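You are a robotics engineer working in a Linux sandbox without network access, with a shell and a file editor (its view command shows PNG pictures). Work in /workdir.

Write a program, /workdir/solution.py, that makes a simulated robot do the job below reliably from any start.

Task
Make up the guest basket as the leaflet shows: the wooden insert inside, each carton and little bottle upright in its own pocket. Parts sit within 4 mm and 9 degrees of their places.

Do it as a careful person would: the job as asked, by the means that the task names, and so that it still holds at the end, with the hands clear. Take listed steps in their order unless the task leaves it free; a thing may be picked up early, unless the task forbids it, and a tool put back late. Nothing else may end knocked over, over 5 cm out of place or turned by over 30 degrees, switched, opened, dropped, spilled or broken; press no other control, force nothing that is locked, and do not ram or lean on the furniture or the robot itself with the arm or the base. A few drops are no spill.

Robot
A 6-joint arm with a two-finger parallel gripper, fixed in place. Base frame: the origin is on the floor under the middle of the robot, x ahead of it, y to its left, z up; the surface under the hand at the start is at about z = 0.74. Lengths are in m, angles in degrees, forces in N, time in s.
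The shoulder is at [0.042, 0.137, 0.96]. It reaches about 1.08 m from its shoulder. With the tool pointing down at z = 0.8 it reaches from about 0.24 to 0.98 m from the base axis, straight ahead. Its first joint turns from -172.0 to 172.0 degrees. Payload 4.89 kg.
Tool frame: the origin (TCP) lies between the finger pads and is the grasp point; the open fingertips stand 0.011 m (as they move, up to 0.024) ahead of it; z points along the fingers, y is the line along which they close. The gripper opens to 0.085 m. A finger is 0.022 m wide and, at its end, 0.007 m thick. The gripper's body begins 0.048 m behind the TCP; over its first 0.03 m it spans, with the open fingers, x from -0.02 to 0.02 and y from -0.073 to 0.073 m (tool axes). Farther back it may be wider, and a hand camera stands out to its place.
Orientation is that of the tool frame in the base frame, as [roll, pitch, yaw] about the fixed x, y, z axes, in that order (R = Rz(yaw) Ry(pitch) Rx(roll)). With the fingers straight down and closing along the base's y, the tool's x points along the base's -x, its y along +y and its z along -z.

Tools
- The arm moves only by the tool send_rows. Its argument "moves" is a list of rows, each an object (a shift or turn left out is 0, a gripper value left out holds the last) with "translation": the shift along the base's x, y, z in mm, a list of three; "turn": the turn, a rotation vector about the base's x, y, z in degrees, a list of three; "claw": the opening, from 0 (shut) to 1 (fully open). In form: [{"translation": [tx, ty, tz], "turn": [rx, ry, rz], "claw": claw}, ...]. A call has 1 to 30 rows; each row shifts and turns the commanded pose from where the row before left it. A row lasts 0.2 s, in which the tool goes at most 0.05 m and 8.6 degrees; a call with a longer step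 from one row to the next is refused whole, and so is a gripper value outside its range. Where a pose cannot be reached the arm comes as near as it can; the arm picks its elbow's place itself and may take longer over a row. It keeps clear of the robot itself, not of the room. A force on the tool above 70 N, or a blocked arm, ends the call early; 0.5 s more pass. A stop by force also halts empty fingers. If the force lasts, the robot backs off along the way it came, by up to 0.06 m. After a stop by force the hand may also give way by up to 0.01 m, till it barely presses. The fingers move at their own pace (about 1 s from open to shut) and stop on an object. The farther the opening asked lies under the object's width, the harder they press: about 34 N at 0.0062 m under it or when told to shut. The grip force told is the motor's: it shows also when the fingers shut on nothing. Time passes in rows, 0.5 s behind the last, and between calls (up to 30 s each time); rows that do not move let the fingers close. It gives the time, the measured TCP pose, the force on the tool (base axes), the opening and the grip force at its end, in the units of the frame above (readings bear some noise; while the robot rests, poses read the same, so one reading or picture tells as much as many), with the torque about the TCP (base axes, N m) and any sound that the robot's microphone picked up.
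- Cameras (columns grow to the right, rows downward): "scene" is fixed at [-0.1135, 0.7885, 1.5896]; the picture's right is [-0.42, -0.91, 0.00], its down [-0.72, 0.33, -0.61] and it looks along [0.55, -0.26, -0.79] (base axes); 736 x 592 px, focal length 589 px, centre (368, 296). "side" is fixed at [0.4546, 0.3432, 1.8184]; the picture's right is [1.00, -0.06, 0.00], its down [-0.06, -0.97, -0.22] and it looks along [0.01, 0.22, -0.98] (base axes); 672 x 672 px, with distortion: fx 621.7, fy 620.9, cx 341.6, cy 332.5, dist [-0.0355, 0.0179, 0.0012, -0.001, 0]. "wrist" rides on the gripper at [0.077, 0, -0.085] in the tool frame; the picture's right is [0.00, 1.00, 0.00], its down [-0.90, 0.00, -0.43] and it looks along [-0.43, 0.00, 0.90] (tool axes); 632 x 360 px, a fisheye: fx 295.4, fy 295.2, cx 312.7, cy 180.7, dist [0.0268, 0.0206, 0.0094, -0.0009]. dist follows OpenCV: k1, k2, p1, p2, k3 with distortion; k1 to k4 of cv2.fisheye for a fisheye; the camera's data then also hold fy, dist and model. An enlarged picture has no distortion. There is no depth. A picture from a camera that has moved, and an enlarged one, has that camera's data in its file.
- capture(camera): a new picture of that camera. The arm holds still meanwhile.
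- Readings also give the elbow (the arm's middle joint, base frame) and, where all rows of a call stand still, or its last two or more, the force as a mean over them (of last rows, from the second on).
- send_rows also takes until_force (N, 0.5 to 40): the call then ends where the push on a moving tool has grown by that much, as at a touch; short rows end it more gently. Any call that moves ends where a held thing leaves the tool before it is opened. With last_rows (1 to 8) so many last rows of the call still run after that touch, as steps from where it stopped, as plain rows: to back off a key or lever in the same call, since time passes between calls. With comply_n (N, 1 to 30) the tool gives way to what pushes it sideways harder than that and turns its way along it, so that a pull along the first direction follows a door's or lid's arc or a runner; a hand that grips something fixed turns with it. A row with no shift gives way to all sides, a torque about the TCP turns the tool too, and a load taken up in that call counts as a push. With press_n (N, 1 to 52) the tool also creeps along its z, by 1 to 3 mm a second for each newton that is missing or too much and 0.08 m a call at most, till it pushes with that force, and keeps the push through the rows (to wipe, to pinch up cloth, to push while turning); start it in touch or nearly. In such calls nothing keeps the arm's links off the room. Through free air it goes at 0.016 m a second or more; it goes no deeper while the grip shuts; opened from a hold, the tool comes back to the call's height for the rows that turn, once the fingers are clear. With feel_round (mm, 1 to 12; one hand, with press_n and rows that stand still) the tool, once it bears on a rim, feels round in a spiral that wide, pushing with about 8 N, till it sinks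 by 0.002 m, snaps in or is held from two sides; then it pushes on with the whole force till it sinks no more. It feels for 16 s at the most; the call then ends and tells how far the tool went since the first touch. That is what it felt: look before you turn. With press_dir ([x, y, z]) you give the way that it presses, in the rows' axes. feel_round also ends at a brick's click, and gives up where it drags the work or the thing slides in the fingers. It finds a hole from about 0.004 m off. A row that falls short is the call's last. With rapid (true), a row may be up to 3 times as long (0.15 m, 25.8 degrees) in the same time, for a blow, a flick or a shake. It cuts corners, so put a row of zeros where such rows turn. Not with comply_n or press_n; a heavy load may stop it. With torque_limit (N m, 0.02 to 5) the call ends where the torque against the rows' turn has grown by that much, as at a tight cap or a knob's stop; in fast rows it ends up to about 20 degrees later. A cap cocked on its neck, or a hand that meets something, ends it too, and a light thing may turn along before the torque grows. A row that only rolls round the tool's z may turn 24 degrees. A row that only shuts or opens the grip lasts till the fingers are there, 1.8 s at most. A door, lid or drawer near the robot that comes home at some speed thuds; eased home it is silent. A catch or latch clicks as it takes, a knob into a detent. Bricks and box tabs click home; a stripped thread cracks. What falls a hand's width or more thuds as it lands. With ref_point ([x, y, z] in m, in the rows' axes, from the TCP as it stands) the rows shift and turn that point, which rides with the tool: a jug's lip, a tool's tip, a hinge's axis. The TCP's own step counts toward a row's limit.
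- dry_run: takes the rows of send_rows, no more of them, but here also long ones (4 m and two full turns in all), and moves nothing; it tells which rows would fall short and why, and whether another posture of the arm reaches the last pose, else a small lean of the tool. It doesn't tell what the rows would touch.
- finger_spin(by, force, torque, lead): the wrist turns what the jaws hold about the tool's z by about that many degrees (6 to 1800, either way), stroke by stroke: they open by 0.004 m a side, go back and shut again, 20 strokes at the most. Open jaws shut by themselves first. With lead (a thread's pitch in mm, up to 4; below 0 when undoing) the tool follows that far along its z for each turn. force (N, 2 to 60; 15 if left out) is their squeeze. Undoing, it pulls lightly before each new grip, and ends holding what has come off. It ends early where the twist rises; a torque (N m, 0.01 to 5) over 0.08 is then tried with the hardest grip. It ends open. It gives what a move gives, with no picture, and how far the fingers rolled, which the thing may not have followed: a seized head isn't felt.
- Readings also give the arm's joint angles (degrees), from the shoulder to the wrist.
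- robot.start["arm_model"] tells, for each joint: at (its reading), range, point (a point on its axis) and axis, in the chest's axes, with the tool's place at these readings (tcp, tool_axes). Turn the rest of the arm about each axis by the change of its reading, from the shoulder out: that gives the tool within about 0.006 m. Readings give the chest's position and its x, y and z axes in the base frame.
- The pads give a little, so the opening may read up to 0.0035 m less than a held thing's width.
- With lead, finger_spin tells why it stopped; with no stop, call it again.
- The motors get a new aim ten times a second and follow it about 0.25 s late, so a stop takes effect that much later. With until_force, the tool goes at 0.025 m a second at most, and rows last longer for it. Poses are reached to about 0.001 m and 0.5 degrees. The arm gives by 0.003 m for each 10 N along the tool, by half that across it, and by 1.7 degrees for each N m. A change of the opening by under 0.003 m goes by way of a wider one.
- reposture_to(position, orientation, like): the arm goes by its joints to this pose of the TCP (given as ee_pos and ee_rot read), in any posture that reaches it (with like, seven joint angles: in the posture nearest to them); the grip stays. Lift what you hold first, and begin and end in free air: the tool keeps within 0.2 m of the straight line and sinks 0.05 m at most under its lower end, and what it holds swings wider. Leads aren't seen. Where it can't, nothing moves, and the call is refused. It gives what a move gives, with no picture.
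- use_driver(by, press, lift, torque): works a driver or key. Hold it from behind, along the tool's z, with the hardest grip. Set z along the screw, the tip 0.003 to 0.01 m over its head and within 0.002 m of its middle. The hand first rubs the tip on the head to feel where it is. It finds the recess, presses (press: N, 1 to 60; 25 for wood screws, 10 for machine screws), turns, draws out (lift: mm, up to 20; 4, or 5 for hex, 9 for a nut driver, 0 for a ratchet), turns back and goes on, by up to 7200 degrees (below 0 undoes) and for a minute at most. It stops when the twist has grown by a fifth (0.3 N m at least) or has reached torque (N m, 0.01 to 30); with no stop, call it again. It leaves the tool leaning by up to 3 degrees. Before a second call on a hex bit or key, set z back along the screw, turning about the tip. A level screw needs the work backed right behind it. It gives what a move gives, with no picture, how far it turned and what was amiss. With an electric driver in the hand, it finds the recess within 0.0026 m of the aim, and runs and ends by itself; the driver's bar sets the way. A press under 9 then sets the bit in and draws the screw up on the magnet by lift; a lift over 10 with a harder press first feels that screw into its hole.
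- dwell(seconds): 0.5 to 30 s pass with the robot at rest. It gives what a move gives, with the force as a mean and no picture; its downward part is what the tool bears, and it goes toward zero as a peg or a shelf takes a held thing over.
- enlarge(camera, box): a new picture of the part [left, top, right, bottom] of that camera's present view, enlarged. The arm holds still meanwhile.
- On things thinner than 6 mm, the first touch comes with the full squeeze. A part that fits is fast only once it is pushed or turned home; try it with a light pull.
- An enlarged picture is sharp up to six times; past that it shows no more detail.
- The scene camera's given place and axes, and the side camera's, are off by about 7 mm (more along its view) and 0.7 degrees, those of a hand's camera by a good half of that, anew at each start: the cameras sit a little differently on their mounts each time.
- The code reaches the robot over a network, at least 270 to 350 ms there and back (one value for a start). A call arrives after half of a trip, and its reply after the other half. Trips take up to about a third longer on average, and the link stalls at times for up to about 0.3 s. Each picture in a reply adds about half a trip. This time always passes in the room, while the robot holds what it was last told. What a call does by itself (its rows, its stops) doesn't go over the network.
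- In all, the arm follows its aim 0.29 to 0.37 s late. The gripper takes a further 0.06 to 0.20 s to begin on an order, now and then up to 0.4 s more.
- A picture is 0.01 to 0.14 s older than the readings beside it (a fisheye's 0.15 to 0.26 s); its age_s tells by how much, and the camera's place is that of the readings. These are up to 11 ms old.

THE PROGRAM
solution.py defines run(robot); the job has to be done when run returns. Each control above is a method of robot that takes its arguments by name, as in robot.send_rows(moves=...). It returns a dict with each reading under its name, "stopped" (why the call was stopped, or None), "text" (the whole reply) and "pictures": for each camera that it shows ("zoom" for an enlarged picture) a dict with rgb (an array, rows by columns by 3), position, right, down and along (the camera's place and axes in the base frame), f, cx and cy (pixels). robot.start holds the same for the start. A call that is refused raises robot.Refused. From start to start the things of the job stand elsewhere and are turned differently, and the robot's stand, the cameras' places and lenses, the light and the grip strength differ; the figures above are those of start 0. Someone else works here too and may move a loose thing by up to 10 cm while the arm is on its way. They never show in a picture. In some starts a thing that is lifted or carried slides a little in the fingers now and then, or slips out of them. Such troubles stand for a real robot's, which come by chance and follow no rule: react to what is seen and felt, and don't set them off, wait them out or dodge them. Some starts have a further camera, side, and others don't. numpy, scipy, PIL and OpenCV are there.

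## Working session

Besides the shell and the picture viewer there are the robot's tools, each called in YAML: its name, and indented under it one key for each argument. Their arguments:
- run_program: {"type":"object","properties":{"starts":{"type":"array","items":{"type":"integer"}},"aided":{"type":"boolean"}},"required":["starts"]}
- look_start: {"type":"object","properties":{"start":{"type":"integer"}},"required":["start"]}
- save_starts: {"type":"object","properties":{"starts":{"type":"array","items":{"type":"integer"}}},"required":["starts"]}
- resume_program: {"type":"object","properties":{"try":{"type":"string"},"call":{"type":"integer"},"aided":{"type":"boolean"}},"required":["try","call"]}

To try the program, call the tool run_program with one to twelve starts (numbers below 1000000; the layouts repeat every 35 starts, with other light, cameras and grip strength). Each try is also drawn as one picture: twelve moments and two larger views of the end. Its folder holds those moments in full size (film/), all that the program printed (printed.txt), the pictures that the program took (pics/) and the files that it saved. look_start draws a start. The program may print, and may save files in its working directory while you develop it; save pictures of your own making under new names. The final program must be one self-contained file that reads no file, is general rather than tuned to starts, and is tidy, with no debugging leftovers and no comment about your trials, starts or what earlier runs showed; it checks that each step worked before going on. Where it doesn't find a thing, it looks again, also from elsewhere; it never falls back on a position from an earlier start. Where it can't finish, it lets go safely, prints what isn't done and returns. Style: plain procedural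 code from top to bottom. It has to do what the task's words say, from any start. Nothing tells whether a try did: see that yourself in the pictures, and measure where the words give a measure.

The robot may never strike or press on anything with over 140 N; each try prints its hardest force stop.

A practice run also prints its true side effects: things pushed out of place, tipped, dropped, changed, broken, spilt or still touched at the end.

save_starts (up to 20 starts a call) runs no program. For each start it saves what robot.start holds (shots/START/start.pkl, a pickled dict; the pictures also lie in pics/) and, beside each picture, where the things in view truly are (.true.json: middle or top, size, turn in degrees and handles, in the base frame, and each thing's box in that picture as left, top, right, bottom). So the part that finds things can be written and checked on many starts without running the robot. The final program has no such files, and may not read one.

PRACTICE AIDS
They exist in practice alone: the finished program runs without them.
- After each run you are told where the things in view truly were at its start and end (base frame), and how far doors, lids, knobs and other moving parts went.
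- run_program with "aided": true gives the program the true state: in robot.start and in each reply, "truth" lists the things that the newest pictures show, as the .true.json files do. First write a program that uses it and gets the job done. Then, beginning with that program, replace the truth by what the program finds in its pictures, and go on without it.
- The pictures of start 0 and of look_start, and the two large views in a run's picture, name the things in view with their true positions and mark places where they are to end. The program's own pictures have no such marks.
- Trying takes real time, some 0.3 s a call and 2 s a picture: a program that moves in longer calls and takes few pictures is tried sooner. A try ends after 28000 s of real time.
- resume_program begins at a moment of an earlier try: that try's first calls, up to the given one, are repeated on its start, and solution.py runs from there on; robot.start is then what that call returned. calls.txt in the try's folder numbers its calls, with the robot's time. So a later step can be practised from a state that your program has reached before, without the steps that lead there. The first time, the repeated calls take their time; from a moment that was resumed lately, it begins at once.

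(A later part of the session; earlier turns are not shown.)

run_program:
  starts: [1021,1013,1014,1015,1016,1017,1018,1019,1020,1022]
  aided: true

```text
start 1021: the program ran to its end; ended at 934 s after 465 calls; force stops 0; side effects: none; picture: runs/031_start1021/film.png
truly, at the start (base frame, m): guest basket middle [0.506, 0.5, 0.784], turned -49.0 degrees; wooden insert middle [0.404, 0.753, 0.773], turned -39.0 degrees; guest soap carton middle [0.539, 0.189, 0.766], turned 49.0 degrees; shower cap carton middle [0.716, 0.42, 0.776], turned 82.0 degrees; dental kit carton middle [0.611, 0.258, 0.748], turned 38.0 degrees; comb carton middle [0.699, 0.312, 0.748], turned 30.0 degrees; guest shampoo miniature middle [0.235, 0.822, 0.767], turned 122.0 degrees; guest conditioner miniature middle [0.174, 0.748, 0.767], turned 57.0 degrees; guest bath gel miniature middle [0.225, 0.706, 0.767], turned 161.0 degrees; guest lotion miniature middle [0.626, 0.62, 0.767], turned 130.0 degrees
truly, at the end (base frame, m): guest basket middle [0.507, 0.501, 0.784], turned -48.0 degrees; wooden insert middle [0.507, 0.502, 0.778], turned -50.0 degrees; guest soap carton middle [0.49, 0.542, 0.775], turned 130.0 degrees; shower cap carton middle [0.543, 0.479, 0.785], turned -50.0 degrees; dental kit carton middle [0.53, 0.549, 0.845], turned -50.0 degrees; comb carton middle [0.556, 0.517, 0.845], turned -50.0 degrees; guest shampoo miniature middle [0.458, 0.522, 0.776], turned 147.0 degrees; guest conditioner miniature middle [0.459, 0.483, 0.776], turned 53.0 degrees; guest bath gel miniature middle [0.481, 0.46, 0.776], turned -39.0 degrees; guest lotion miniature middle [0.518, 0.45, 0.776], turned 90.0 degrees
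The guest basket is made up.

start 1013: the program ran to its end; ended at 720 s after 342 calls; force stops 0; side effects: none; picture: runs/031_start1013/film.png
truly, at the start (base frame, m): guest basket middle [0.573, 0.56, 0.784], turned -41.0 degrees; wooden insert middle [0.377, 0.955, 0.773], turned -143.0 degrees; guest soap carton middle [0.908, 0.322, 0.766], turned 113.0 degrees; shower cap carton middle [0.703, 0.685, 0.776], turned -117.0 degrees; dental kit carton middle [0.642, 0.274, 0.748], turned 31.0 degrees; comb carton middle [0.747, 0.371, 0.748], turned 71.0 degrees; guest shampoo miniature middle [0.336, 0.579, 0.767], turned -128.0 degrees; guest conditioner miniature middle [0.38, 0.643, 0.767], turned 47.0 degrees; guest bath gel miniature middle [0.158, 0.72, 0.767], turned 172.0 degrees; guest lotion miniature middle [0.282, 0.546, 0.767], turned -52.0 degrees
truly, at the end (base frame, m): guest basket middle [0.573, 0.559, 0.784], turned -41.0 degrees; wooden insert middle [0.573, 0.56, 0.778], turned -40.0 degrees; guest soap carton middle [0.549, 0.596, 0.775], turned -40.0 degrees; shower cap carton middle [0.611, 0.543, 0.785], turned 140.0 degrees; dental kit carton middle [0.587, 0.611, 0.845], turned -41.0 degrees; comb carton middle [0.619, 0.584, 0.845], turned -40.0 degrees; guest shampoo miniature middle [0.52, 0.572, 0.776], turned -88.0 degrees; guest conditioner miniature middle [0.529, 0.534, 0.776], turned 71.0 degrees; guest bath gel miniature middle [0.553, 0.513, 0.776], turned -134.0 degrees; guest lotion miniature middle [0.593, 0.512, 0.776], turned -142.0 degrees
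The guest basket is made up.

start 1014: the program ran to its end; ended at 552 s after 276 calls; force stops 0; side effects: none; picture: runs/031_start1014/film.png
truly, at the start (base frame, m): guest basket middle [0.54, 0.534, 0.784], turned -46.0 degrees; wooden insert middle [0.436, 0.779, 0.773], turned 145.0 degrees; guest soap carton middle [0.52, 0.261, 0.766], turned 144.0 degrees; shower cap carton middle [0.721, 0.309, 0.776], turned -41.0 degrees; dental kit carton middle [0.669, 0.259, 0.748], turned 55.0 degrees; comb carton middle [0.764, 0.34, 0.748], turned 49.0 degrees; guest shampoo miniature middle [0.354, 0.64, 0.767], turned -18.0 degrees; guest conditioner miniature middle [0.406, 0.445, 0.767], turned -14.0 degrees; guest bath gel miniature middle [0.256, 0.732, 0.767], turned 8.0 degrees; guest lotion miniature middle [0.316, 0.548, 0.767], turned 36.0 degrees
truly, at the end (base frame, m): guest basket middle [0.541, 0.533, 0.784], turned -42.0 degrees; wooden insert middle [0.541, 0.532, 0.778], turned -42.0 degrees; guest soap carton middle [0.519, 0.569, 0.775], turned 137.0 degrees; shower cap carton middle [0.578, 0.513, 0.785], turned -43.0 degrees; dental kit carton middle [0.557, 0.584, 0.845], turned -42.0 degrees; comb carton middle [0.587, 0.553, 0.845], turned -42.0 degrees; guest shampoo miniature middle [0.49, 0.546, 0.776], turned 15.0 degrees; guest conditioner miniature middle [0.496, 0.507, 0.776], turned 24.0 degrees; guest bath gel miniature middle [0.52, 0.486, 0.776], turned -80.0 degrees; guest lotion miniature middle [0.559, 0.483, 0.776], turned -22.0 degrees; leaflet middle [0.758, 0.647, 0.873], turned -47.0 degrees
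The guest basket is made up.

start 1015: the program ran to its end; ended at 1028 s after 522 calls; force stops 0; side effects: none; picture: runs/031_start1015/film.png
truly, at the start (base frame, m): guest basket middle [0.331, 0.509, 0.784], turned 42.0 degrees; wooden insert middle [0.551, 0.697, 0.773], turned 168.0 degrees; guest soap carton middle [0.794, 0.534, 0.766], turned -25.0 degrees; shower cap carton middle [0.801, 0.309, 0.776], turned 144.0 degrees; dental kit carton middle [0.566, 0.417, 0.748], turned 28.0 degrees; comb carton middle [0.671, 0.502, 0.748], turned 16.0 degrees; guest shampoo miniature middle [0.312, 0.728, 0.767], turned 72.0 degrees; guest conditioner miniature middle [0.379, 0.761, 0.767], turned 102.0 degrees; guest bath gel miniature middle [0.177, 0.841, 0.767], turned -32.0 degrees; guest lotion miniature middle [0.218, 0.881, 0.767], turned -39.0 degrees
truly, at the end (base frame, m): guest basket middle [0.321, 0.502, 0.784], turned 43.0 degrees; wooden insert middle [0.32, 0.502, 0.778], turned 42.0 degrees; guest soap carton middle [0.282, 0.483, 0.775], turned 42.0 degrees; shower cap carton middle [0.342, 0.54, 0.785], turned -138.0 degrees; dental kit carton middle [0.271, 0.523, 0.845], turned 42.0 degrees; comb carton middle [0.302, 0.551, 0.845], turned -138.0 degrees; guest shampoo miniature middle [0.302, 0.454, 0.776], turned 128.0 degrees; guest conditioner miniature middle [0.34, 0.456, 0.776], turned 66.0 degrees; guest bath gel miniature middle [0.365, 0.478, 0.776], turned -79.0 degrees; guest lotion miniature middle [0.371, 0.517, 0.776], turned -74.0 degrees
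The guest basket is made up.

start 1016: the program ran to its end; ended at 621 s after 312 calls; force stops 0; side effects: none; picture: runs/031_start1016/film.png
truly, at the start (base frame, m): guest basket middle [0.471, 0.601, 0.784], turned -42.0 degrees; wooden insert middle [0.309, 0.789, 0.773], turned -60.0 degrees; guest soap carton middle [0.648, 0.495, 0.766], turned 81.0 degrees; shower cap carton middle [0.772, 0.425, 0.776], turned 77.0 degrees; dental kit carton middle [0.481, 0.34, 0.748], turned 54.0 degrees; comb carton middle [0.634, 0.398, 0.748], turned 38.0 degrees; guest shampoo miniature middle [0.104, 0.611, 0.767], turned 12.0 degrees; guest conditioner miniature middle [0.266, 0.512, 0.767], turned 78.0 degrees; guest bath gel miniature middle [0.192, 0.609, 0.767], turned 158.0 degrees; guest lotion miniature middle [0.055, 0.818, 0.767], turned -23.0 degrees
truly, at the end (base frame, m): guest basket middle [0.475, 0.591, 0.784], turned -40.0 degrees; wooden insert middle [0.474, 0.591, 0.778], turned -40.0 degrees; guest soap carton middle [0.451, 0.626, 0.775], turned 141.0 degrees; shower cap carton middle [0.514, 0.574, 0.785], turned -40.0 degrees; dental kit carton middle [0.488, 0.643, 0.845], turned -40.0 degrees; comb carton middle [0.52, 0.616, 0.845], turned -40.0 degrees; guest shampoo miniature middle [0.423, 0.602, 0.776], turned 34.0 degrees; guest conditioner miniature middle [0.431, 0.565, 0.776], turned 109.0 degrees; guest bath gel miniature middle [0.456, 0.544, 0.776], turned 73.0 degrees; guest lotion miniature middle [0.495, 0.543, 0.776], turned 174.0 degrees; leaflet middle [0.71, 0.817, 0.873], turned -48.0 degrees
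The guest basket is made up.

start 1017: the program ran to its end; ended at 885 s after 398 calls; force stops 0; side effects: none; picture: runs/031_start1017/film.png
truly, at the start (base frame, m): guest basket middle [0.559, 0.612, 0.784], turned -42.0 degrees; wooden insert middle [0.38, 0.811, 0.773], turned -33.0 degrees; guest soap carton middle [0.448, 0.464, 0.766], turned -26.0 degrees; shower cap carton middle [0.733, 0.435, 0.776], turned 132.0 degrees; dental kit carton middle [0.543, 0.341, 0.748], turned 32.0 degrees; comb carton middle [0.724, 0.368, 0.748], turned 48.0 degrees; guest shampoo miniature middle [0.169, 0.811, 0.767], turned 50.0 degrees; guest conditioner miniature middle [0.32, 0.941, 0.767], turned 57.0 degrees; guest bath gel miniature middle [0.351, 0.59, 0.767], turned -75.0 degrees; guest lotion miniature middle [0.251, 0.941, 0.767], turned -139.0 degrees
truly, at the end (base frame, m): guest basket middle [0.559, 0.612, 0.784], turned -42.0 degrees; wooden insert middle [0.561, 0.612, 0.778], turned -42.0 degrees; guest soap carton middle [0.539, 0.648, 0.775], turned -42.0 degrees; shower cap carton middle [0.599, 0.593, 0.785], turned 138.0 degrees; dental kit carton middle [0.576, 0.662, 0.845], turned -42.0 degrees; comb carton middle [0.607, 0.633, 0.845], turned -42.0 degrees; guest shampoo miniature middle [0.51, 0.626, 0.776], turned 68.0 degrees; guest conditioner miniature middle [0.518, 0.586, 0.776], turned 60.0 degrees; guest bath gel miniature middle [0.54, 0.566, 0.776], turned -148.0 degrees; guest lotion miniature middle [0.579, 0.562, 0.776], turned -167.0 degrees; leaflet middle [0.737, 0.785, 0.873], turned -42.0 degrees
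The guest basket is made up.

start 1018: the program ran to its end; ended at 228 s after 70 calls; force stops 0; side effects: none; picture: runs/031_start1018/film.png
truly, at the start (base frame, m): guest basket middle [0.528, 0.562, 0.784], turned -26.0 degrees; wooden insert middle [0.385, 0.801, 0.773], turned 34.0 degrees; guest soap carton middle [0.769, 0.44, 0.766], turned 147.0 degrees; shower cap carton middle [0.434, 0.316, 0.776], turned -59.0 degrees; dental kit carton middle [0.674, 0.25, 0.748], turned 58.0 degrees; comb carton middle [0.712, 0.357, 0.748], turned 53.0 degrees; guest shampoo miniature middle [0.172, 0.51, 0.767], turned 174.0 degrees; guest conditioner miniature middle [0.285, 0.695, 0.767], turned 101.0 degrees; guest bath gel miniature middle [0.244, 0.751, 0.767], turned 53.0 degrees; guest lotion miniature middle [0.225, 0.856, 0.767], turned -15.0 degrees
truly, at the end (base frame, m): guest basket middle [0.528, 0.561, 0.784], turned -25.0 degrees; wooden insert middle [0.502, 0.722, 0.808], turned -3.0 degrees; guest soap carton middle [0.769, 0.44, 0.766], turned 147.0 degrees; shower cap carton middle [0.434, 0.316, 0.776], turned -59.0 degrees; dental kit carton middle [0.674, 0.25, 0.748], turned 58.0 degrees; comb carton middle [0.712, 0.357, 0.748], turned 53.0 degrees; guest shampoo miniature middle [0.172, 0.51, 0.767], turned 174.0 degrees; guest conditioner miniature middle [0.285, 0.695, 0.767], turned 101.0 degrees; guest bath gel miniature middle [0.244, 0.751, 0.767], turned 53.0 degrees; guest lotion miniature middle [0.225, 0.856, 0.767], turned -15.0 degrees; leaflet middle [0.779, 0.715, 0.873], turned -37.0 degrees
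Not in place: insert, shampoo, conditioner, bath gel, lotion, soap, shower cap, dental kit, comb

start 1019: the program ran to its end; ended at 719 s after 348 calls; force stops 0; side effects: none; picture: runs/031_start1019/film.png
truly, at the start (base frame, m): guest basket middle [0.304, 0.546, 0.784], turned 138.0 degrees; wooden insert middle [0.346, 0.908, 0.773], turned 123.0 degrees; guest soap carton middle [0.658, 0.551, 0.766], turned -120.0 degrees; shower cap carton middle [0.565, 0.636, 0.776], turned 174.0 degrees; dental kit carton middle [0.558, 0.387, 0.748], turned 75.0 degrees; comb carton middle [0.6, 0.499, 0.748], turned 41.0 degrees; guest shampoo miniature middle [0.604, 0.717, 0.767], turned -141.0 degrees; guest conditioner miniature middle [0.148, 0.626, 0.767], turned -131.0 degrees; guest bath gel miniature middle [0.111, 0.935, 0.767], turned 9.0 degrees; guest lotion miniature middle [0.3, 0.763, 0.767], turned 180.0 degrees
truly, at the end (base frame, m): guest basket middle [0.304, 0.547, 0.784], turned 138.0 degrees; wooden insert middle [0.304, 0.547, 0.778], turned -43.0 degrees; guest soap carton middle [0.282, 0.583, 0.775], turned -43.0 degrees; shower cap carton middle [0.343, 0.528, 0.785], turned -43.0 degrees; dental kit carton middle [0.32, 0.597, 0.845], turned -42.0 degrees; comb carton middle [0.351, 0.569, 0.845], turned -43.0 degrees; guest shampoo miniature middle [0.253, 0.561, 0.776], turned -24.0 degrees; guest conditioner miniature middle [0.26, 0.522, 0.776], turned -146.0 degrees; guest bath gel miniature middle [0.283, 0.5, 0.776], turned 68.0 degrees; guest lotion miniature middle [0.322, 0.497, 0.776], turned 106.0 degrees
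The guest basket is made up.

start 1020: the program ran to its end; ended at 885 s after 418 calls; force stops 0; side effects: none; picture: runs/031_start1020/film.png
truly, at the start (base frame, m): guest basket middle [0.599, 0.622, 0.784], turned 119.0 degrees; wooden insert middle [0.429, 0.935, 0.773], turned 86.0 degrees; guest soap carton middle [0.594, 0.311, 0.766], turned 10.0 degrees; shower cap carton middle [0.828, 0.474, 0.776], turned -84.0 degrees; dental kit carton middle [0.723, 0.306, 0.748], turned 48.0 degrees; comb carton middle [0.766, 0.364, 0.748], turned 45.0 degrees; guest shampoo miniature middle [0.337, 0.637, 0.767], turned -158.0 degrees; guest conditioner miniature middle [0.42, 0.729, 0.767], turned 129.0 degrees; guest bath gel miniature middle [0.245, 0.535, 0.767], turned 100.0 degrees; guest lotion miniature middle [0.289, 0.661, 0.767], turned -166.0 degrees
truly, at the end (base frame, m): guest basket middle [0.601, 0.623, 0.784], turned 119.0 degrees; wooden insert middle [0.602, 0.625, 0.778], turned -62.0 degrees; guest soap carton middle [0.593, 0.666, 0.775], turned 119.0 degrees; shower cap carton middle [0.632, 0.594, 0.785], turned -62.0 degrees; dental kit carton middle [0.633, 0.667, 0.845], turned -62.0 degrees; comb carton middle [0.654, 0.63, 0.845], turned -62.0 degrees; guest shampoo miniature middle [0.559, 0.655, 0.776], turned -134.0 degrees; guest conditioner miniature middle [0.552, 0.616, 0.776], turned 1.0 degrees; guest bath gel miniature middle [0.567, 0.589, 0.776], turned -147.0 degrees; guest lotion miniature middle [0.603, 0.572, 0.776], turned 102.0 degrees; leaflet middle [0.799, 0.809, 0.873], turned -46.0 degrees
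The guest basket is made up.

start 1022: the program ran to its end; ended at 965 s after 449 calls; force stops 0; side effects: none; picture: runs/031_start1022/film.png
truly, at the start (base frame, m): guest basket middle [0.591, 0.501, 0.784], turned -46.0 degrees; wooden insert middle [0.405, 0.683, 0.773], turned -43.0 degrees; guest soap carton middle [0.503, 0.303, 0.766], turned 112.0 degrees; shower cap carton middle [0.665, 0.633, 0.776], turned -31.0 degrees; dental kit carton middle [0.662, 0.206, 0.748], turned 70.0 degrees; comb carton middle [0.79, 0.334, 0.748], turned 24.0 degrees; guest shampoo miniature middle [0.305, 0.536, 0.767], turned -160.0 degrees; guest conditioner miniature middle [0.358, 0.499, 0.767], turned -60.0 degrees; guest bath gel miniature middle [0.43, 0.419, 0.767], turned -34.0 degrees; guest lotion miniature middle [0.384, 0.851, 0.767], turned 65.0 degrees
truly, at the end (base frame, m): guest basket middle [0.592, 0.501, 0.784], turned -46.0 degrees; wooden insert middle [0.592, 0.501, 0.778], turned -46.0 degrees; guest soap carton middle [0.572, 0.538, 0.775], turned -46.0 degrees; shower cap carton middle [0.628, 0.479, 0.785], turned -46.0 degrees; dental kit carton middle [0.611, 0.549, 0.845], turned -46.0 degrees; comb carton middle [0.639, 0.519, 0.845], turned -46.0 degrees; guest shampoo miniature middle [0.541, 0.518, 0.776], turned 133.0 degrees; guest conditioner miniature middle [0.546, 0.479, 0.776], turned -21.0 degrees; guest bath gel miniature middle [0.568, 0.455, 0.776], turned -106.0 degrees; guest lotion miniature middle [0.606, 0.45, 0.776], turned 44.0 degrees; leaflet middle [0.819, 0.687, 0.873], turned -48.0 degrees
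The guest basket is made up.
```

```bash
cd /workdir && ls runs | tail -15 && cat runs/031_start1018/log.txt | tail -60 && cat runs/031_start1018/printed.txt && wc -l src/*
```

```text
030_start1019
030_start1020
030_start1021
030_start1022
030_start1023
031_start1013
031_start1014
031_start1015
031_start1016
031_start1017
031_start1018
031_start1019
031_start1020
031_start1021
031_start1022
[ 23.5  13   8]    observe soap r 0.89 sh 1.00   err [ 0.2  0.2 -0.1] tilt 0.0/0 <take_stock #6
[ 23.5  13   8]    observe shampoo r 0.72 sh 1.00   err [0.2 0.5 0.5] tilt 0.0/0 <take_stock #6
[ 23.5  13   9]    observe conditioner r 0.86 sh 1.00   err [0.8 0.  0.5] tilt 0.0/0 <take_stock #6
[ 23.5  13   9]    observe bath gel r 0.83 sh 1.00   err [ 0.8 -0.4  0.5] tilt 0.0/0 <take_stock #6
[ 23.5  13  10]    observe lotion r 0.78 sh 1.00   err [0.6 0.6 0.5] tilt 0.0/0 <take_stock #6
[ 23.5  13  11]    observe basket r 0.88 sh 1.00  change 0.2mm 0.0deg err [-0.1  0.2  0. ] tilt 0.0/0 <take_stock #6
[ 23.5  13  11]    observe insert r 0.89 sh 1.00  change 0.4mm 0.0deg err [ 0.3 -0.1  0. ] tilt 0.0/0 <take_stock #6
[ 23.5  13  11]    observe comb r 0.94 sh 1.00  change 0.1mm 0.0deg err [ 0.2  0.2 -0.1] tilt 90.0/90 <take_stock #6
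[ 23.5  13  11]    observe dental kit r 0.94 sh 1.00  change 0.1mm 0.0deg err [-0.1 -0.1  0.4] tilt 90.0/90 <take_stock #6
[ 23.5  13  11]    observe shower cap r 0.87 sh 1.00  change 0.1mm 0.1deg err [-0.1 -0.4 -0.1] tilt 0.0/0 <take_stock #6
[ 23.5  13  11]    observe soap r 0.89 sh 1.00  change 0.1mm 0.0deg err [-0.2  0.4 -0.1] tilt 0.0/0 <take_stock #6
[ 23.5  13  11]    observe shampoo r 0.71 sh 1.00  change 0.0mm 0.0deg err [0.2 0.4 0.5] tilt 0.0/0 <take_stock #6
[ 23.5  13  11]    observe conditioner r 0.86 sh 1.00  change 0.0mm 0.0deg err [ 0.7 -0.2  0.5] tilt 0.0/0 <take_stock #6
[ 23.5  13  11]    observe bath gel r 0.83 sh 1.00  change 0.0mm 0.0deg err [ 0.7 -0.8  0.5] tilt 0.0/0 <take_stock #6
[ 23.5  13  11]    observe lotion r 0.77 sh 1.00  change 0.0mm 0.0deg err [ 0.5 -0.2  0.5] tilt 0.0/0 <take_stock #6
[ 23.5  13  11] next insert True 0
[ 23.5  13  12] plan insert home cost 0.5 tilt 0 w 19.0 32.0 at [ 0.  12.  70.4] back [ 0.  0. 30.]
[ 38.9  16  12]    observe insert r 0.87 sh 0.97  change 0.2mm 0.1deg err [ 0.1 -0.2  0. ] tilt 0.0/0 <take #8
[ 44.2  19  12]    observe insert r 0.87 sh 0.91  change 0.5mm 0.1deg err [-0.4 -0.1  0. ] tilt 0.0/0 <take #10
[ 52.1  22  13] take insert True opening 18.6
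[ 52.1  22  13] lower insert 25.34 278.14 0
[ 55.7  23  13] !! SLID insert [  7.3 146.7  67.9]
[ 55.7  23  13] !! INJECT insert 10 15
[ 57.5  24  13] !! DROPPED insert [529.8 586.8 912.1]
[ 57.5  24  13] !! TRAVEL failed in lower [533.4 572.9 911.6]
[ 57.5  24  13] next insert True 1
[ 64.8  29  16]    observe insert r 0.00 sh 1.00    <search #13
[ 95.1  42  28]    observe insert r 0.66 sh 1.00   err [  2.1 -21.2 -33.2] tilt 147.3/32 <<<<< <search #20
[ 95.1  42  28] next insert True 1.5
[ 95.1  42  31] plan NONE
[ 95.1  42  34] plan NONE
[ 95.1  42  37] plan NONE
[ 95.1  42  40] plan NONE
[ 95.1  42  44] plan NONE
[ 95.1  42  44] next insert True 5.0
[131.2  47  48]    observe insert r 0.00 sh 1.00    <search #23
[160.3  60  58]    observe insert r 0.67 sh 1.00   err [  2.  -21.3 -33.5] tilt 147.3/32 <<<<< <search #30
[160.3  60  58] next insert True 5.5
[160.3  60  61] plan NONE
[160.3  60  65] plan NONE
[160.3  60  69] plan NONE
[160.3  60  72] plan NONE
[160.3  60  76] plan NONE
[160.3  60  76] next insert True 9.0
[198.8  65  80]    observe insert r 0.68 sh 1.00   err [  2.2 -21.4 -34.2] tilt 147.5/32 <<<<< <search #33
[198.8  65  80] next insert True 9.5
[198.8  65  83] plan NONE
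[198.8  65  87] plan NONE
[198.8  65  90] plan NONE
[198.8  65  94] plan NONE
[198.8  65  97] plan NONE
[198.8  65  97] next insert True 13.0
[226.9  70 100]    observe insert r 0.68 sh 1.00   err [  1.9 -21.2 -34. ] tilt 147.5/32 <<<<< <search #36
[226.9  70 100] next insert True 13.5
[226.9  70 104] plan NONE
[226.9  70 107] plan NONE
[226.9  70 111] plan NONE
[226.9  70 115] plan NONE
[226.9  70 118] plan NONE
[226.9  70 118] END {}
Not in place: insert, shampoo, conditioner, bath gel, lotion, soap, shower cap, dental kit, comb
  302 src/a_model.py
  136 src/b_motion.py
  136 src/c2_looks.py
  106 src/c3_fit.py
  346 src/c4_find.py
  134 src/c_camera.py
  231 src/d_plan.py
  367 src/f_task.py
 1758 total
```

```bash
cd /workdir && cat src/f_task.py
```

```text
# ---------------------------------------------------------------- looking round

# Where the hand's camera stands to look the table over: swing and reach about the robot, elevation and roll.
SURVEY = [(-30, 560, 74, -50), (-18, 440, 50, 0), (-2, 560, 74, 60),
          (6, 440, 48, 0), (22, 560, 74, -60), (30, 440, 52, 0)]


def ball(centre, radius):
    return centre + radius * np.vstack([np.eye(3), -np.eye(3)])


def both_views(*points):
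    return [wrist_view(), scene_view(np.vstack(points))]


def outline(name):
    return ball(middle(name, world[name]), extent(name))


def survey():
    """Pictures from the hand's camera all across what the scene camera looks at; each time from other places."""
    eye, along = state["mounts"]["scene"][:3, 3], state["mounts"]["scene"][:3, 2]
    centre = heading(eye + along * (TABLE - eye[2]) / along[2] - AXIS) + (0, 14, -14)[state["surveys"] % 3]
    state["surveys"] += 1
    views, order = [], 1 if wrapped(heading(state["tool"][:3, 3] - AXIS) - centre) < 0 else -1
    for swing, out, elevation, roll in SURVEY[::order]:
        place = moved(frame((AXIS[0], 0, TABLE), (0, 0, centre + swing)), (out, 0, 540))
        if travel(aimed(place, centre + swing, elevation, roll=roll)):
            views.append(wrist_view())
    return views


def take_stock():
    """Find all things, and from them the true places of both cameras."""
    overview, views = scene_view(), []
    while not {"basket", "insert"} <= set(world) and state["surveys"] < 3:
        views = views[-6:] + survey()
        for name in ("leaflet", "basket", "insert") if views else ():
            observe(name, views, PLAUSIBLE if name == "insert" else 0.35)
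            calibrate(views, THINGS[:2], 5)
    if not views:
        return
    for name in ["leaflet", *THINGS]:
        observe(name, views, PLAUSIBLE)
    calibrate(views, THINGS, 2)
    for name in THINGS:
        observe(name, views, PLAUSIBLE)
    calibrate_scene(overview)
    if "leaflet" not in world:
        observe("leaflet", views + [overview], PLAUSIBLE)
    state["ground"] = [middle(name, world[name])[:2] for name in THINGS if name in world]


def forget(name):
    if not riders(name):
        lost[name] = middle(name, world.pop(name))


def look_round(place):
    """Pictures of the table round a place, from three sides."""
    points = np.append(place[:2], TABLE + 35) + np.vstack([circle(8) * 110, circle(4) * 50])
    views = look(points, 420, look(points, 420)) + [scene_view(ball(points.mean(axis=0), 190))]
    notice_changes(views)
    return views


def search(name):
    """Look for a missing thing round where it was last, and then all over the table."""
    views = look_round(lost.pop(name)) if name in lost else []
    if not (views and observe(name, views)):
        views = views + survey() + [scene_view()]
        notice_changes(views)
        observe(name, views, PLAUSIBLE)


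def gauge():
    """Measure the insert in the basket from close by and three sides, which also settles both cameras' places."""
    points = moved(world["insert"], np.vstack([circle(8) * 70 + INSERT_TOP * UP, [(-107, 0, 77), (107, 0, 77)]]))
    views = look(points, 230, look(points, 230, look(points, 230)))
    overview = scene_view(points)
    if views and observe("insert", views):
        calibrate(views, ["insert"], 3, 2 * state["doubts"]["wrist"])
        calibrate([overview], ["insert"], 2, SCENE_PLAY)
    observe("basket", views + [overview])


def inspect():
    """Look into the basket from two sides, and measure everything in it anew."""
    if not {"basket", "insert"} <= set(world):
        return
    points = np.array([middle(name, home(name)) + 12 * UP for name in POCKETS] +
                      [moved(home(name), (0, 0, CARTONS[name][3])) for name in CARTONS])
    views = look(points, 430, look(points, 430))
    views.append(scene_view(np.vstack([points, outline("insert")])))
    for name in THINGS:
        if name in world and not observe(name, views):
            forget(name)


# ---------------------------------------------------------------- taking and putting

# The aim of each try at a place: along the finger pads, where a held thing's foot is least certain, and across them.
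NUDGES = np.array([(0, 0), (0, 0), (1.3, 0), (-1.3, 0), (0, 1), (0, -1)])


def in_place(name):
    """Whether a thing was last seen in its place, with a little of the allowance to spare."""
    if not {name, "basket", "insert"} <= set(world):
        return False
    pose, goal = world[name], home(name)
    if name == "insert":
        turn = min(size(turn_between(pose, goal @ spin)) for spin in symmetries("basket"))
        return size((pose - goal)[:3, 3]) < 3.8 and turn < (8 if riders(name) else 4)  # empty, it is easily put right
    return bool(np.less(mismatch(name, pose, goal), (3.6, 7.5)).all())


def way_out(back):
    """The first stretch with a thing just taken off the table: the given one, unless it would catch under another."""
    points, margins = moving_points(state["tool"])

    def room(by):
        shifts = np.vstack([by / 2, by + np.outer((0, 15, 30, 45, 60), UP)])
        return min(1, gap((points + shifts[:, None]).reshape(-1, 3), np.tile(margins, len(shifts))))

    return max([back, *(circle(12) * 28 + 10 * UP)], key=room)


def take(plan):
    """Look at a thing from above and again from close by, then grip it. True if it is in the hand."""
    name, width, planned = plan["name"], plan["width"], world[plan["name"]]
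    placed = in_place(name)
    if not travel(raised(shifted(plan["tool"], plan["back"]), 100 if is_long(name) else 65), plan["opening"]):
        failures.append(plan["tool"])
        return False
    for close in (False, True):
        views = both_views(outline(name))
        if not observe(name, views):
            forget(name)
            return False
        if not close and notice_changes(views, skip=(name,)):
            return False
        tool = world[name] @ plan["grasp"]
        shift, turn = size(middle(name, world[name]) - middle(name, planned)), size(turn_between(world[name], planned))
        fit = hand_fit(name, world[name], tool, width, (plan["opening"] - width,), slack=0.6)
        if fit is None or shift > 8 or turn > 8 or in_place(name) != placed:
            return False
        over = shifted(tool, fit["back"])
        free = follow([[over], [tool]], step=5, until_force=6) if close else feel(over, 6, step=10)
        if not free:
            break
    if free:
        set_fingers(0)
        if -4.5 < state["opening"] - width < 2:
            inside = name in riders("basket")
            lost.update({rider: middle(rider, world.pop(rider)) for rider in riders(name)})
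            del world[name]
            # The pads centre the thing and square it up; along them it sits as the hand happened to arrive.
            off = inverse(state["tool"]) @ tool
            grip = frame(off[:3, 3] * (1, 0, 1), turn_between(frame(), off) * (0, 1, 0)) @ inverse(plan["grasp"])
            state.update(held=name, grip=grip, grips=[grip], width=width)
            withdraw(fit["back"] if inside else way_out(fit["back"]))
            return state["held"] is not None
        set_fingers(plan["opening"])
    withdraw(fit["back"])
    failures.append(tool)
    forget(name)
    return False


def show_held():
    """Hold the thing where the scene camera sees it from the side, and measure there how it sits in the fingers."""
    name, now, options = state["held"], state["tool"], []
    here = middle(name, now @ state["grip"])
    for spot, turn in product(free_spots(name, here), range(0, 360, 30)):
        tool = frame(spot, (0, 0, turn)) @ frame(-here) @ now
        tool = raised(tool, CARRY + 10 - load_at(tool)[:, 2].min())
        if reachable(tool) and underside(tool) > CARRY - 20 and gap(*moving_points(tool)) > 15:
            shown = in_sight(preview("scene", tool), load_at(tool), skip=(name,)).mean()
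            side_on = abs(unit((state["mounts"]["scene"] - tool)[:3, 3]) @ tool[:3, 1])
            effort = np.abs(joints(tool) - joints(now)).max() / 600
            options.append((effort - shown * (0.6 + side_on), len(options), tool))
    for _, _, tool in sorted(options)[:4]:
        if state["held"] and travel(tool) and state["held"]:
            observe_grip(both_views(load_at(tool)), True)
            state["grips"] = state["grips"][-1:]
            return


def measure_held(base, missed, doubtful):
    """Look at the held thing, and at what it is to go into; at that from elsewhere too if it is in doubt.

    False if the thing may have slid and only the hand's camera sees it, which can't well tell how far.
    """
    name, points = state["held"], load_at(state["tool"])
    views = both_views(points, *([outline(base)] if base else []))
    shown = in_sight(views[1], points, skip=(name,)).mean() > SHOWN
    steady = observe_grip(views, missed)
    if not steady:
        read(state["robot"].dwell(seconds=0.5))  # a fresh reading tells whether it is still in the hand
    if base and state["held"]:
        if missed and base == "insert":
            observe("basket", views)
        hidden = tracked(base, world[base], views)["share"] < SHOWN
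        if hidden:
            basket = tracked("basket", world["basket"], views)
            doubtful |= basket["rating"] < PLAUSIBLE or mismatch("basket", basket["pose"], world["basket"])[0] > 4
        if doubtful and hidden or not observe(base, views):
            observe(base, look_round(middle(base, world[base])))
    return shown or steady and not missed


def lower(goals, base, mouth):
    """Bring the held thing over a goal and down till it stands there, looking after each move.

    Goals gives the goals as they are now; the mouth is the height over them at which the thing may first touch.
    Gives the hand's fit at the goal, or None if the thing didn't get there.
    """
    misses, shows, entry = 0, 0, mouth + 7
    for turn in range(4 * len(NUDGES)):
        place = state["held"] and plan_place(goals())
        if not place:
            return None
        tool, foot, pose = place["tool"], state["grip"][:3, 3], state["tool"] @ state["grip"]
        height = (pose - place["pose"])[2, 3]
        off = max(size((pose - place["pose"])[:2, 3]), size(turn_between(state["tool"], tool)))
        note("lower", state["held"], height, off, misses)
        if not turn or off > 3.5:
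            free = travel(raised(tool, CARRY - place["pose"][2, 3]))
        elif height > entry + 8:
            follow([[raised(tool, height)]], step=20)
            free = feel(raised(tool, entry), 4)
        else:
            if size(turn_between(state["tool"], tool)) > 0.8:
                follow([[raised(tool, entry)]], step=20)
            # The hand keeps its turn from here on, so that the thing's foot goes just where it is sent.
            along = unit(np.cross(tool[:3, 1], UP))
            goal = place["pose"][:3, 3] + NUDGES[misses] @ [along, np.cross(along, UP)]
            down = shifted(state["aim"], goal - state["tool"][:3, :3] @ foot - state["aim"][:3, 3])
            follow([[raised(down, entry)]], step=20)
            touched = not feel(raised(down, -3.5), 4, step=3 if base == "insert" else 5)
            note("down", (moved(state["tool"], foot) - place["pose"][:3, 3]), touched)
            short = moved(state["tool"], foot)[2] - goal[2]
            if state["held"] and short < 6 and (touched or not base):
                return place
            free = False
        if not state["held"]:
            return None
        if not free:
            misses += 1
            withdraw(entry * UP)
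        if misses == len(NUDGES) or not state["held"]:
            failures.append(tool)
            return None
        if not measure_held(base, not free, not free and misses == 2) and state["held"] and shows < misses + 2:
            shows += 1
            show_held()
    return None


def let_go(place):
    """Open the hand, draw it back and see where the thing stands."""
    name, state["held"] = state["held"], None
    world[name] = place["pose"]
    set_fingers(place["opening"])
    withdraw(place["back"])
    travel(raised(state["aim"], 70))
    views = both_views(outline(name))
    if is_seated(name, world[name]):
        observe("insert", views)
    if not observe(name, views):
        forget(name)


def set_aside(stop):
    """Set the held thing down on the table: at the given stop, if any, or else at a free spot."""
    name = state["held"]
    here = middle(name, state["tool"] @ state["grip"])
    for spot in [None] * (stop is not None) + free_spots(name, here):
        if not state["held"]:
            return
        weighed.clear()
        poses = [stop] if spot is None else stops(name, spot)
        place = plan_place(leading_to(name, home_goals(name), poses) + [(2 * FAIR_MOVE, pose) for pose in poses])
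        place = place and lower(lambda chosen=place["goal"]: [(0, chosen)], None, 3.0)
        if place:
            let_go(place)
    if state["held"]:
        for spot in free_spots(name, here):
            if travel(shifted(state["tool"], (spot - middle(name, state["tool"] @ state["grip"])) * (1, 1, 0))):
                break
        feel(raised(state["tool"], TABLE - 15 - underside(state["tool"])), 4)
        lost[name], state["held"] = state["tool"][:3, 3], None
        set_fingers(state["width"] + 8)
        withdraw(60 * UP)


def put(plan):
    """Put the held thing in its place or, if that isn't planned or fails, on the table."""
    name = plan["name"]
    base, mouth = ("basket", 62.0) if name == "insert" else ("insert", INSERT_TOP - POCKET_FLOOR)
    place = plan["homeward"] and lower(lambda: home_goals(name), base, mouth)
    if place:
        let_go(place)
    elif state["held"]:
        set_aside(None if plan["homeward"] else plan["goal"])
        if plan["homeward"] and name != "insert":
            inspect()


# ---------------------------------------------------------------- the job

MOST_TRIES = 14  # for each thing


def next_thing(tries):
    """The thing to see to next and whether its step is due; None when nothing more can be done."""
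    step = next((step for step in STEPS if not all(map(in_place, step))), [])
    due = [name for name in step if not in_place(name)]
    missing = [name for name in THINGS if name not in world and (name in lost or name in THINGS[:2] + due)]
    strays = [name for name in POCKETS if name in riders("basket") and not in_place(name)]
    if any(tries[name] >= MOST_TRIES and name not in world for name in THINGS[:2]):
        return None
    waiting = [name for name in missing + strays + sorted(due, key=lambda name: name != state["last"])
               if tries[name] < MOST_TRIES]
    return (waiting[0], waiting[0] in due) if waiting else None


def work(tries):
    """Go through the leaflet's steps in their order, finding again what was dropped or moved."""
    while chosen := next_thing(tries):
        name, due = chosen
        state["last"], settled = name, in_place("insert")
        note("next", name, due, tries[name])
        if name not in world:
            search(name)
            tries[name] += 0.5 if name in world else MOST_TRIES / 4
        elif not (plan := plan_next(name, due) or plan_clearing(name, due)):
            forget(name)
            tries[name] += MOST_TRIES / 4
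        elif take(plan):
            put(plan)
            tries[name] += 1
        else:
            tries[name] += 0.5
        if in_place("insert") and not settled:
            gauge()
        elif settled and not in_place("insert"):
            inspect()


def run(robot):
    """Find everything, then work and check until the basket is made up or nothing more can be done."""
    pictures = robot.start["pictures"]
    state.update(robot=robot, held=None, last=None, surveys=0, doubts={}, casts={"wrist": [], "scene": []})
    read(robot.start)
    state.update(aim=state["tool"], arrivals=5)
    mount = inverse(state["tool"]) @ given_pose(pictures["wrist"])
    state["mounts"] = {"wrist": shifted(mount, MOUNT[:3, 3] - mount[:3, 3]), "scene": given_pose(pictures["scene"])}
    take_stock()
    tries = dict.fromkeys(THINGS, 0)
    while "ground" in state and next_thing(tries):
        work(tries)
        inspect()
    undone = [name for name in sum(STEPS, []) if not in_place(name)]
    print("Not in place: " + ", ".join(undone) if undone else "The guest basket is made up.")
```

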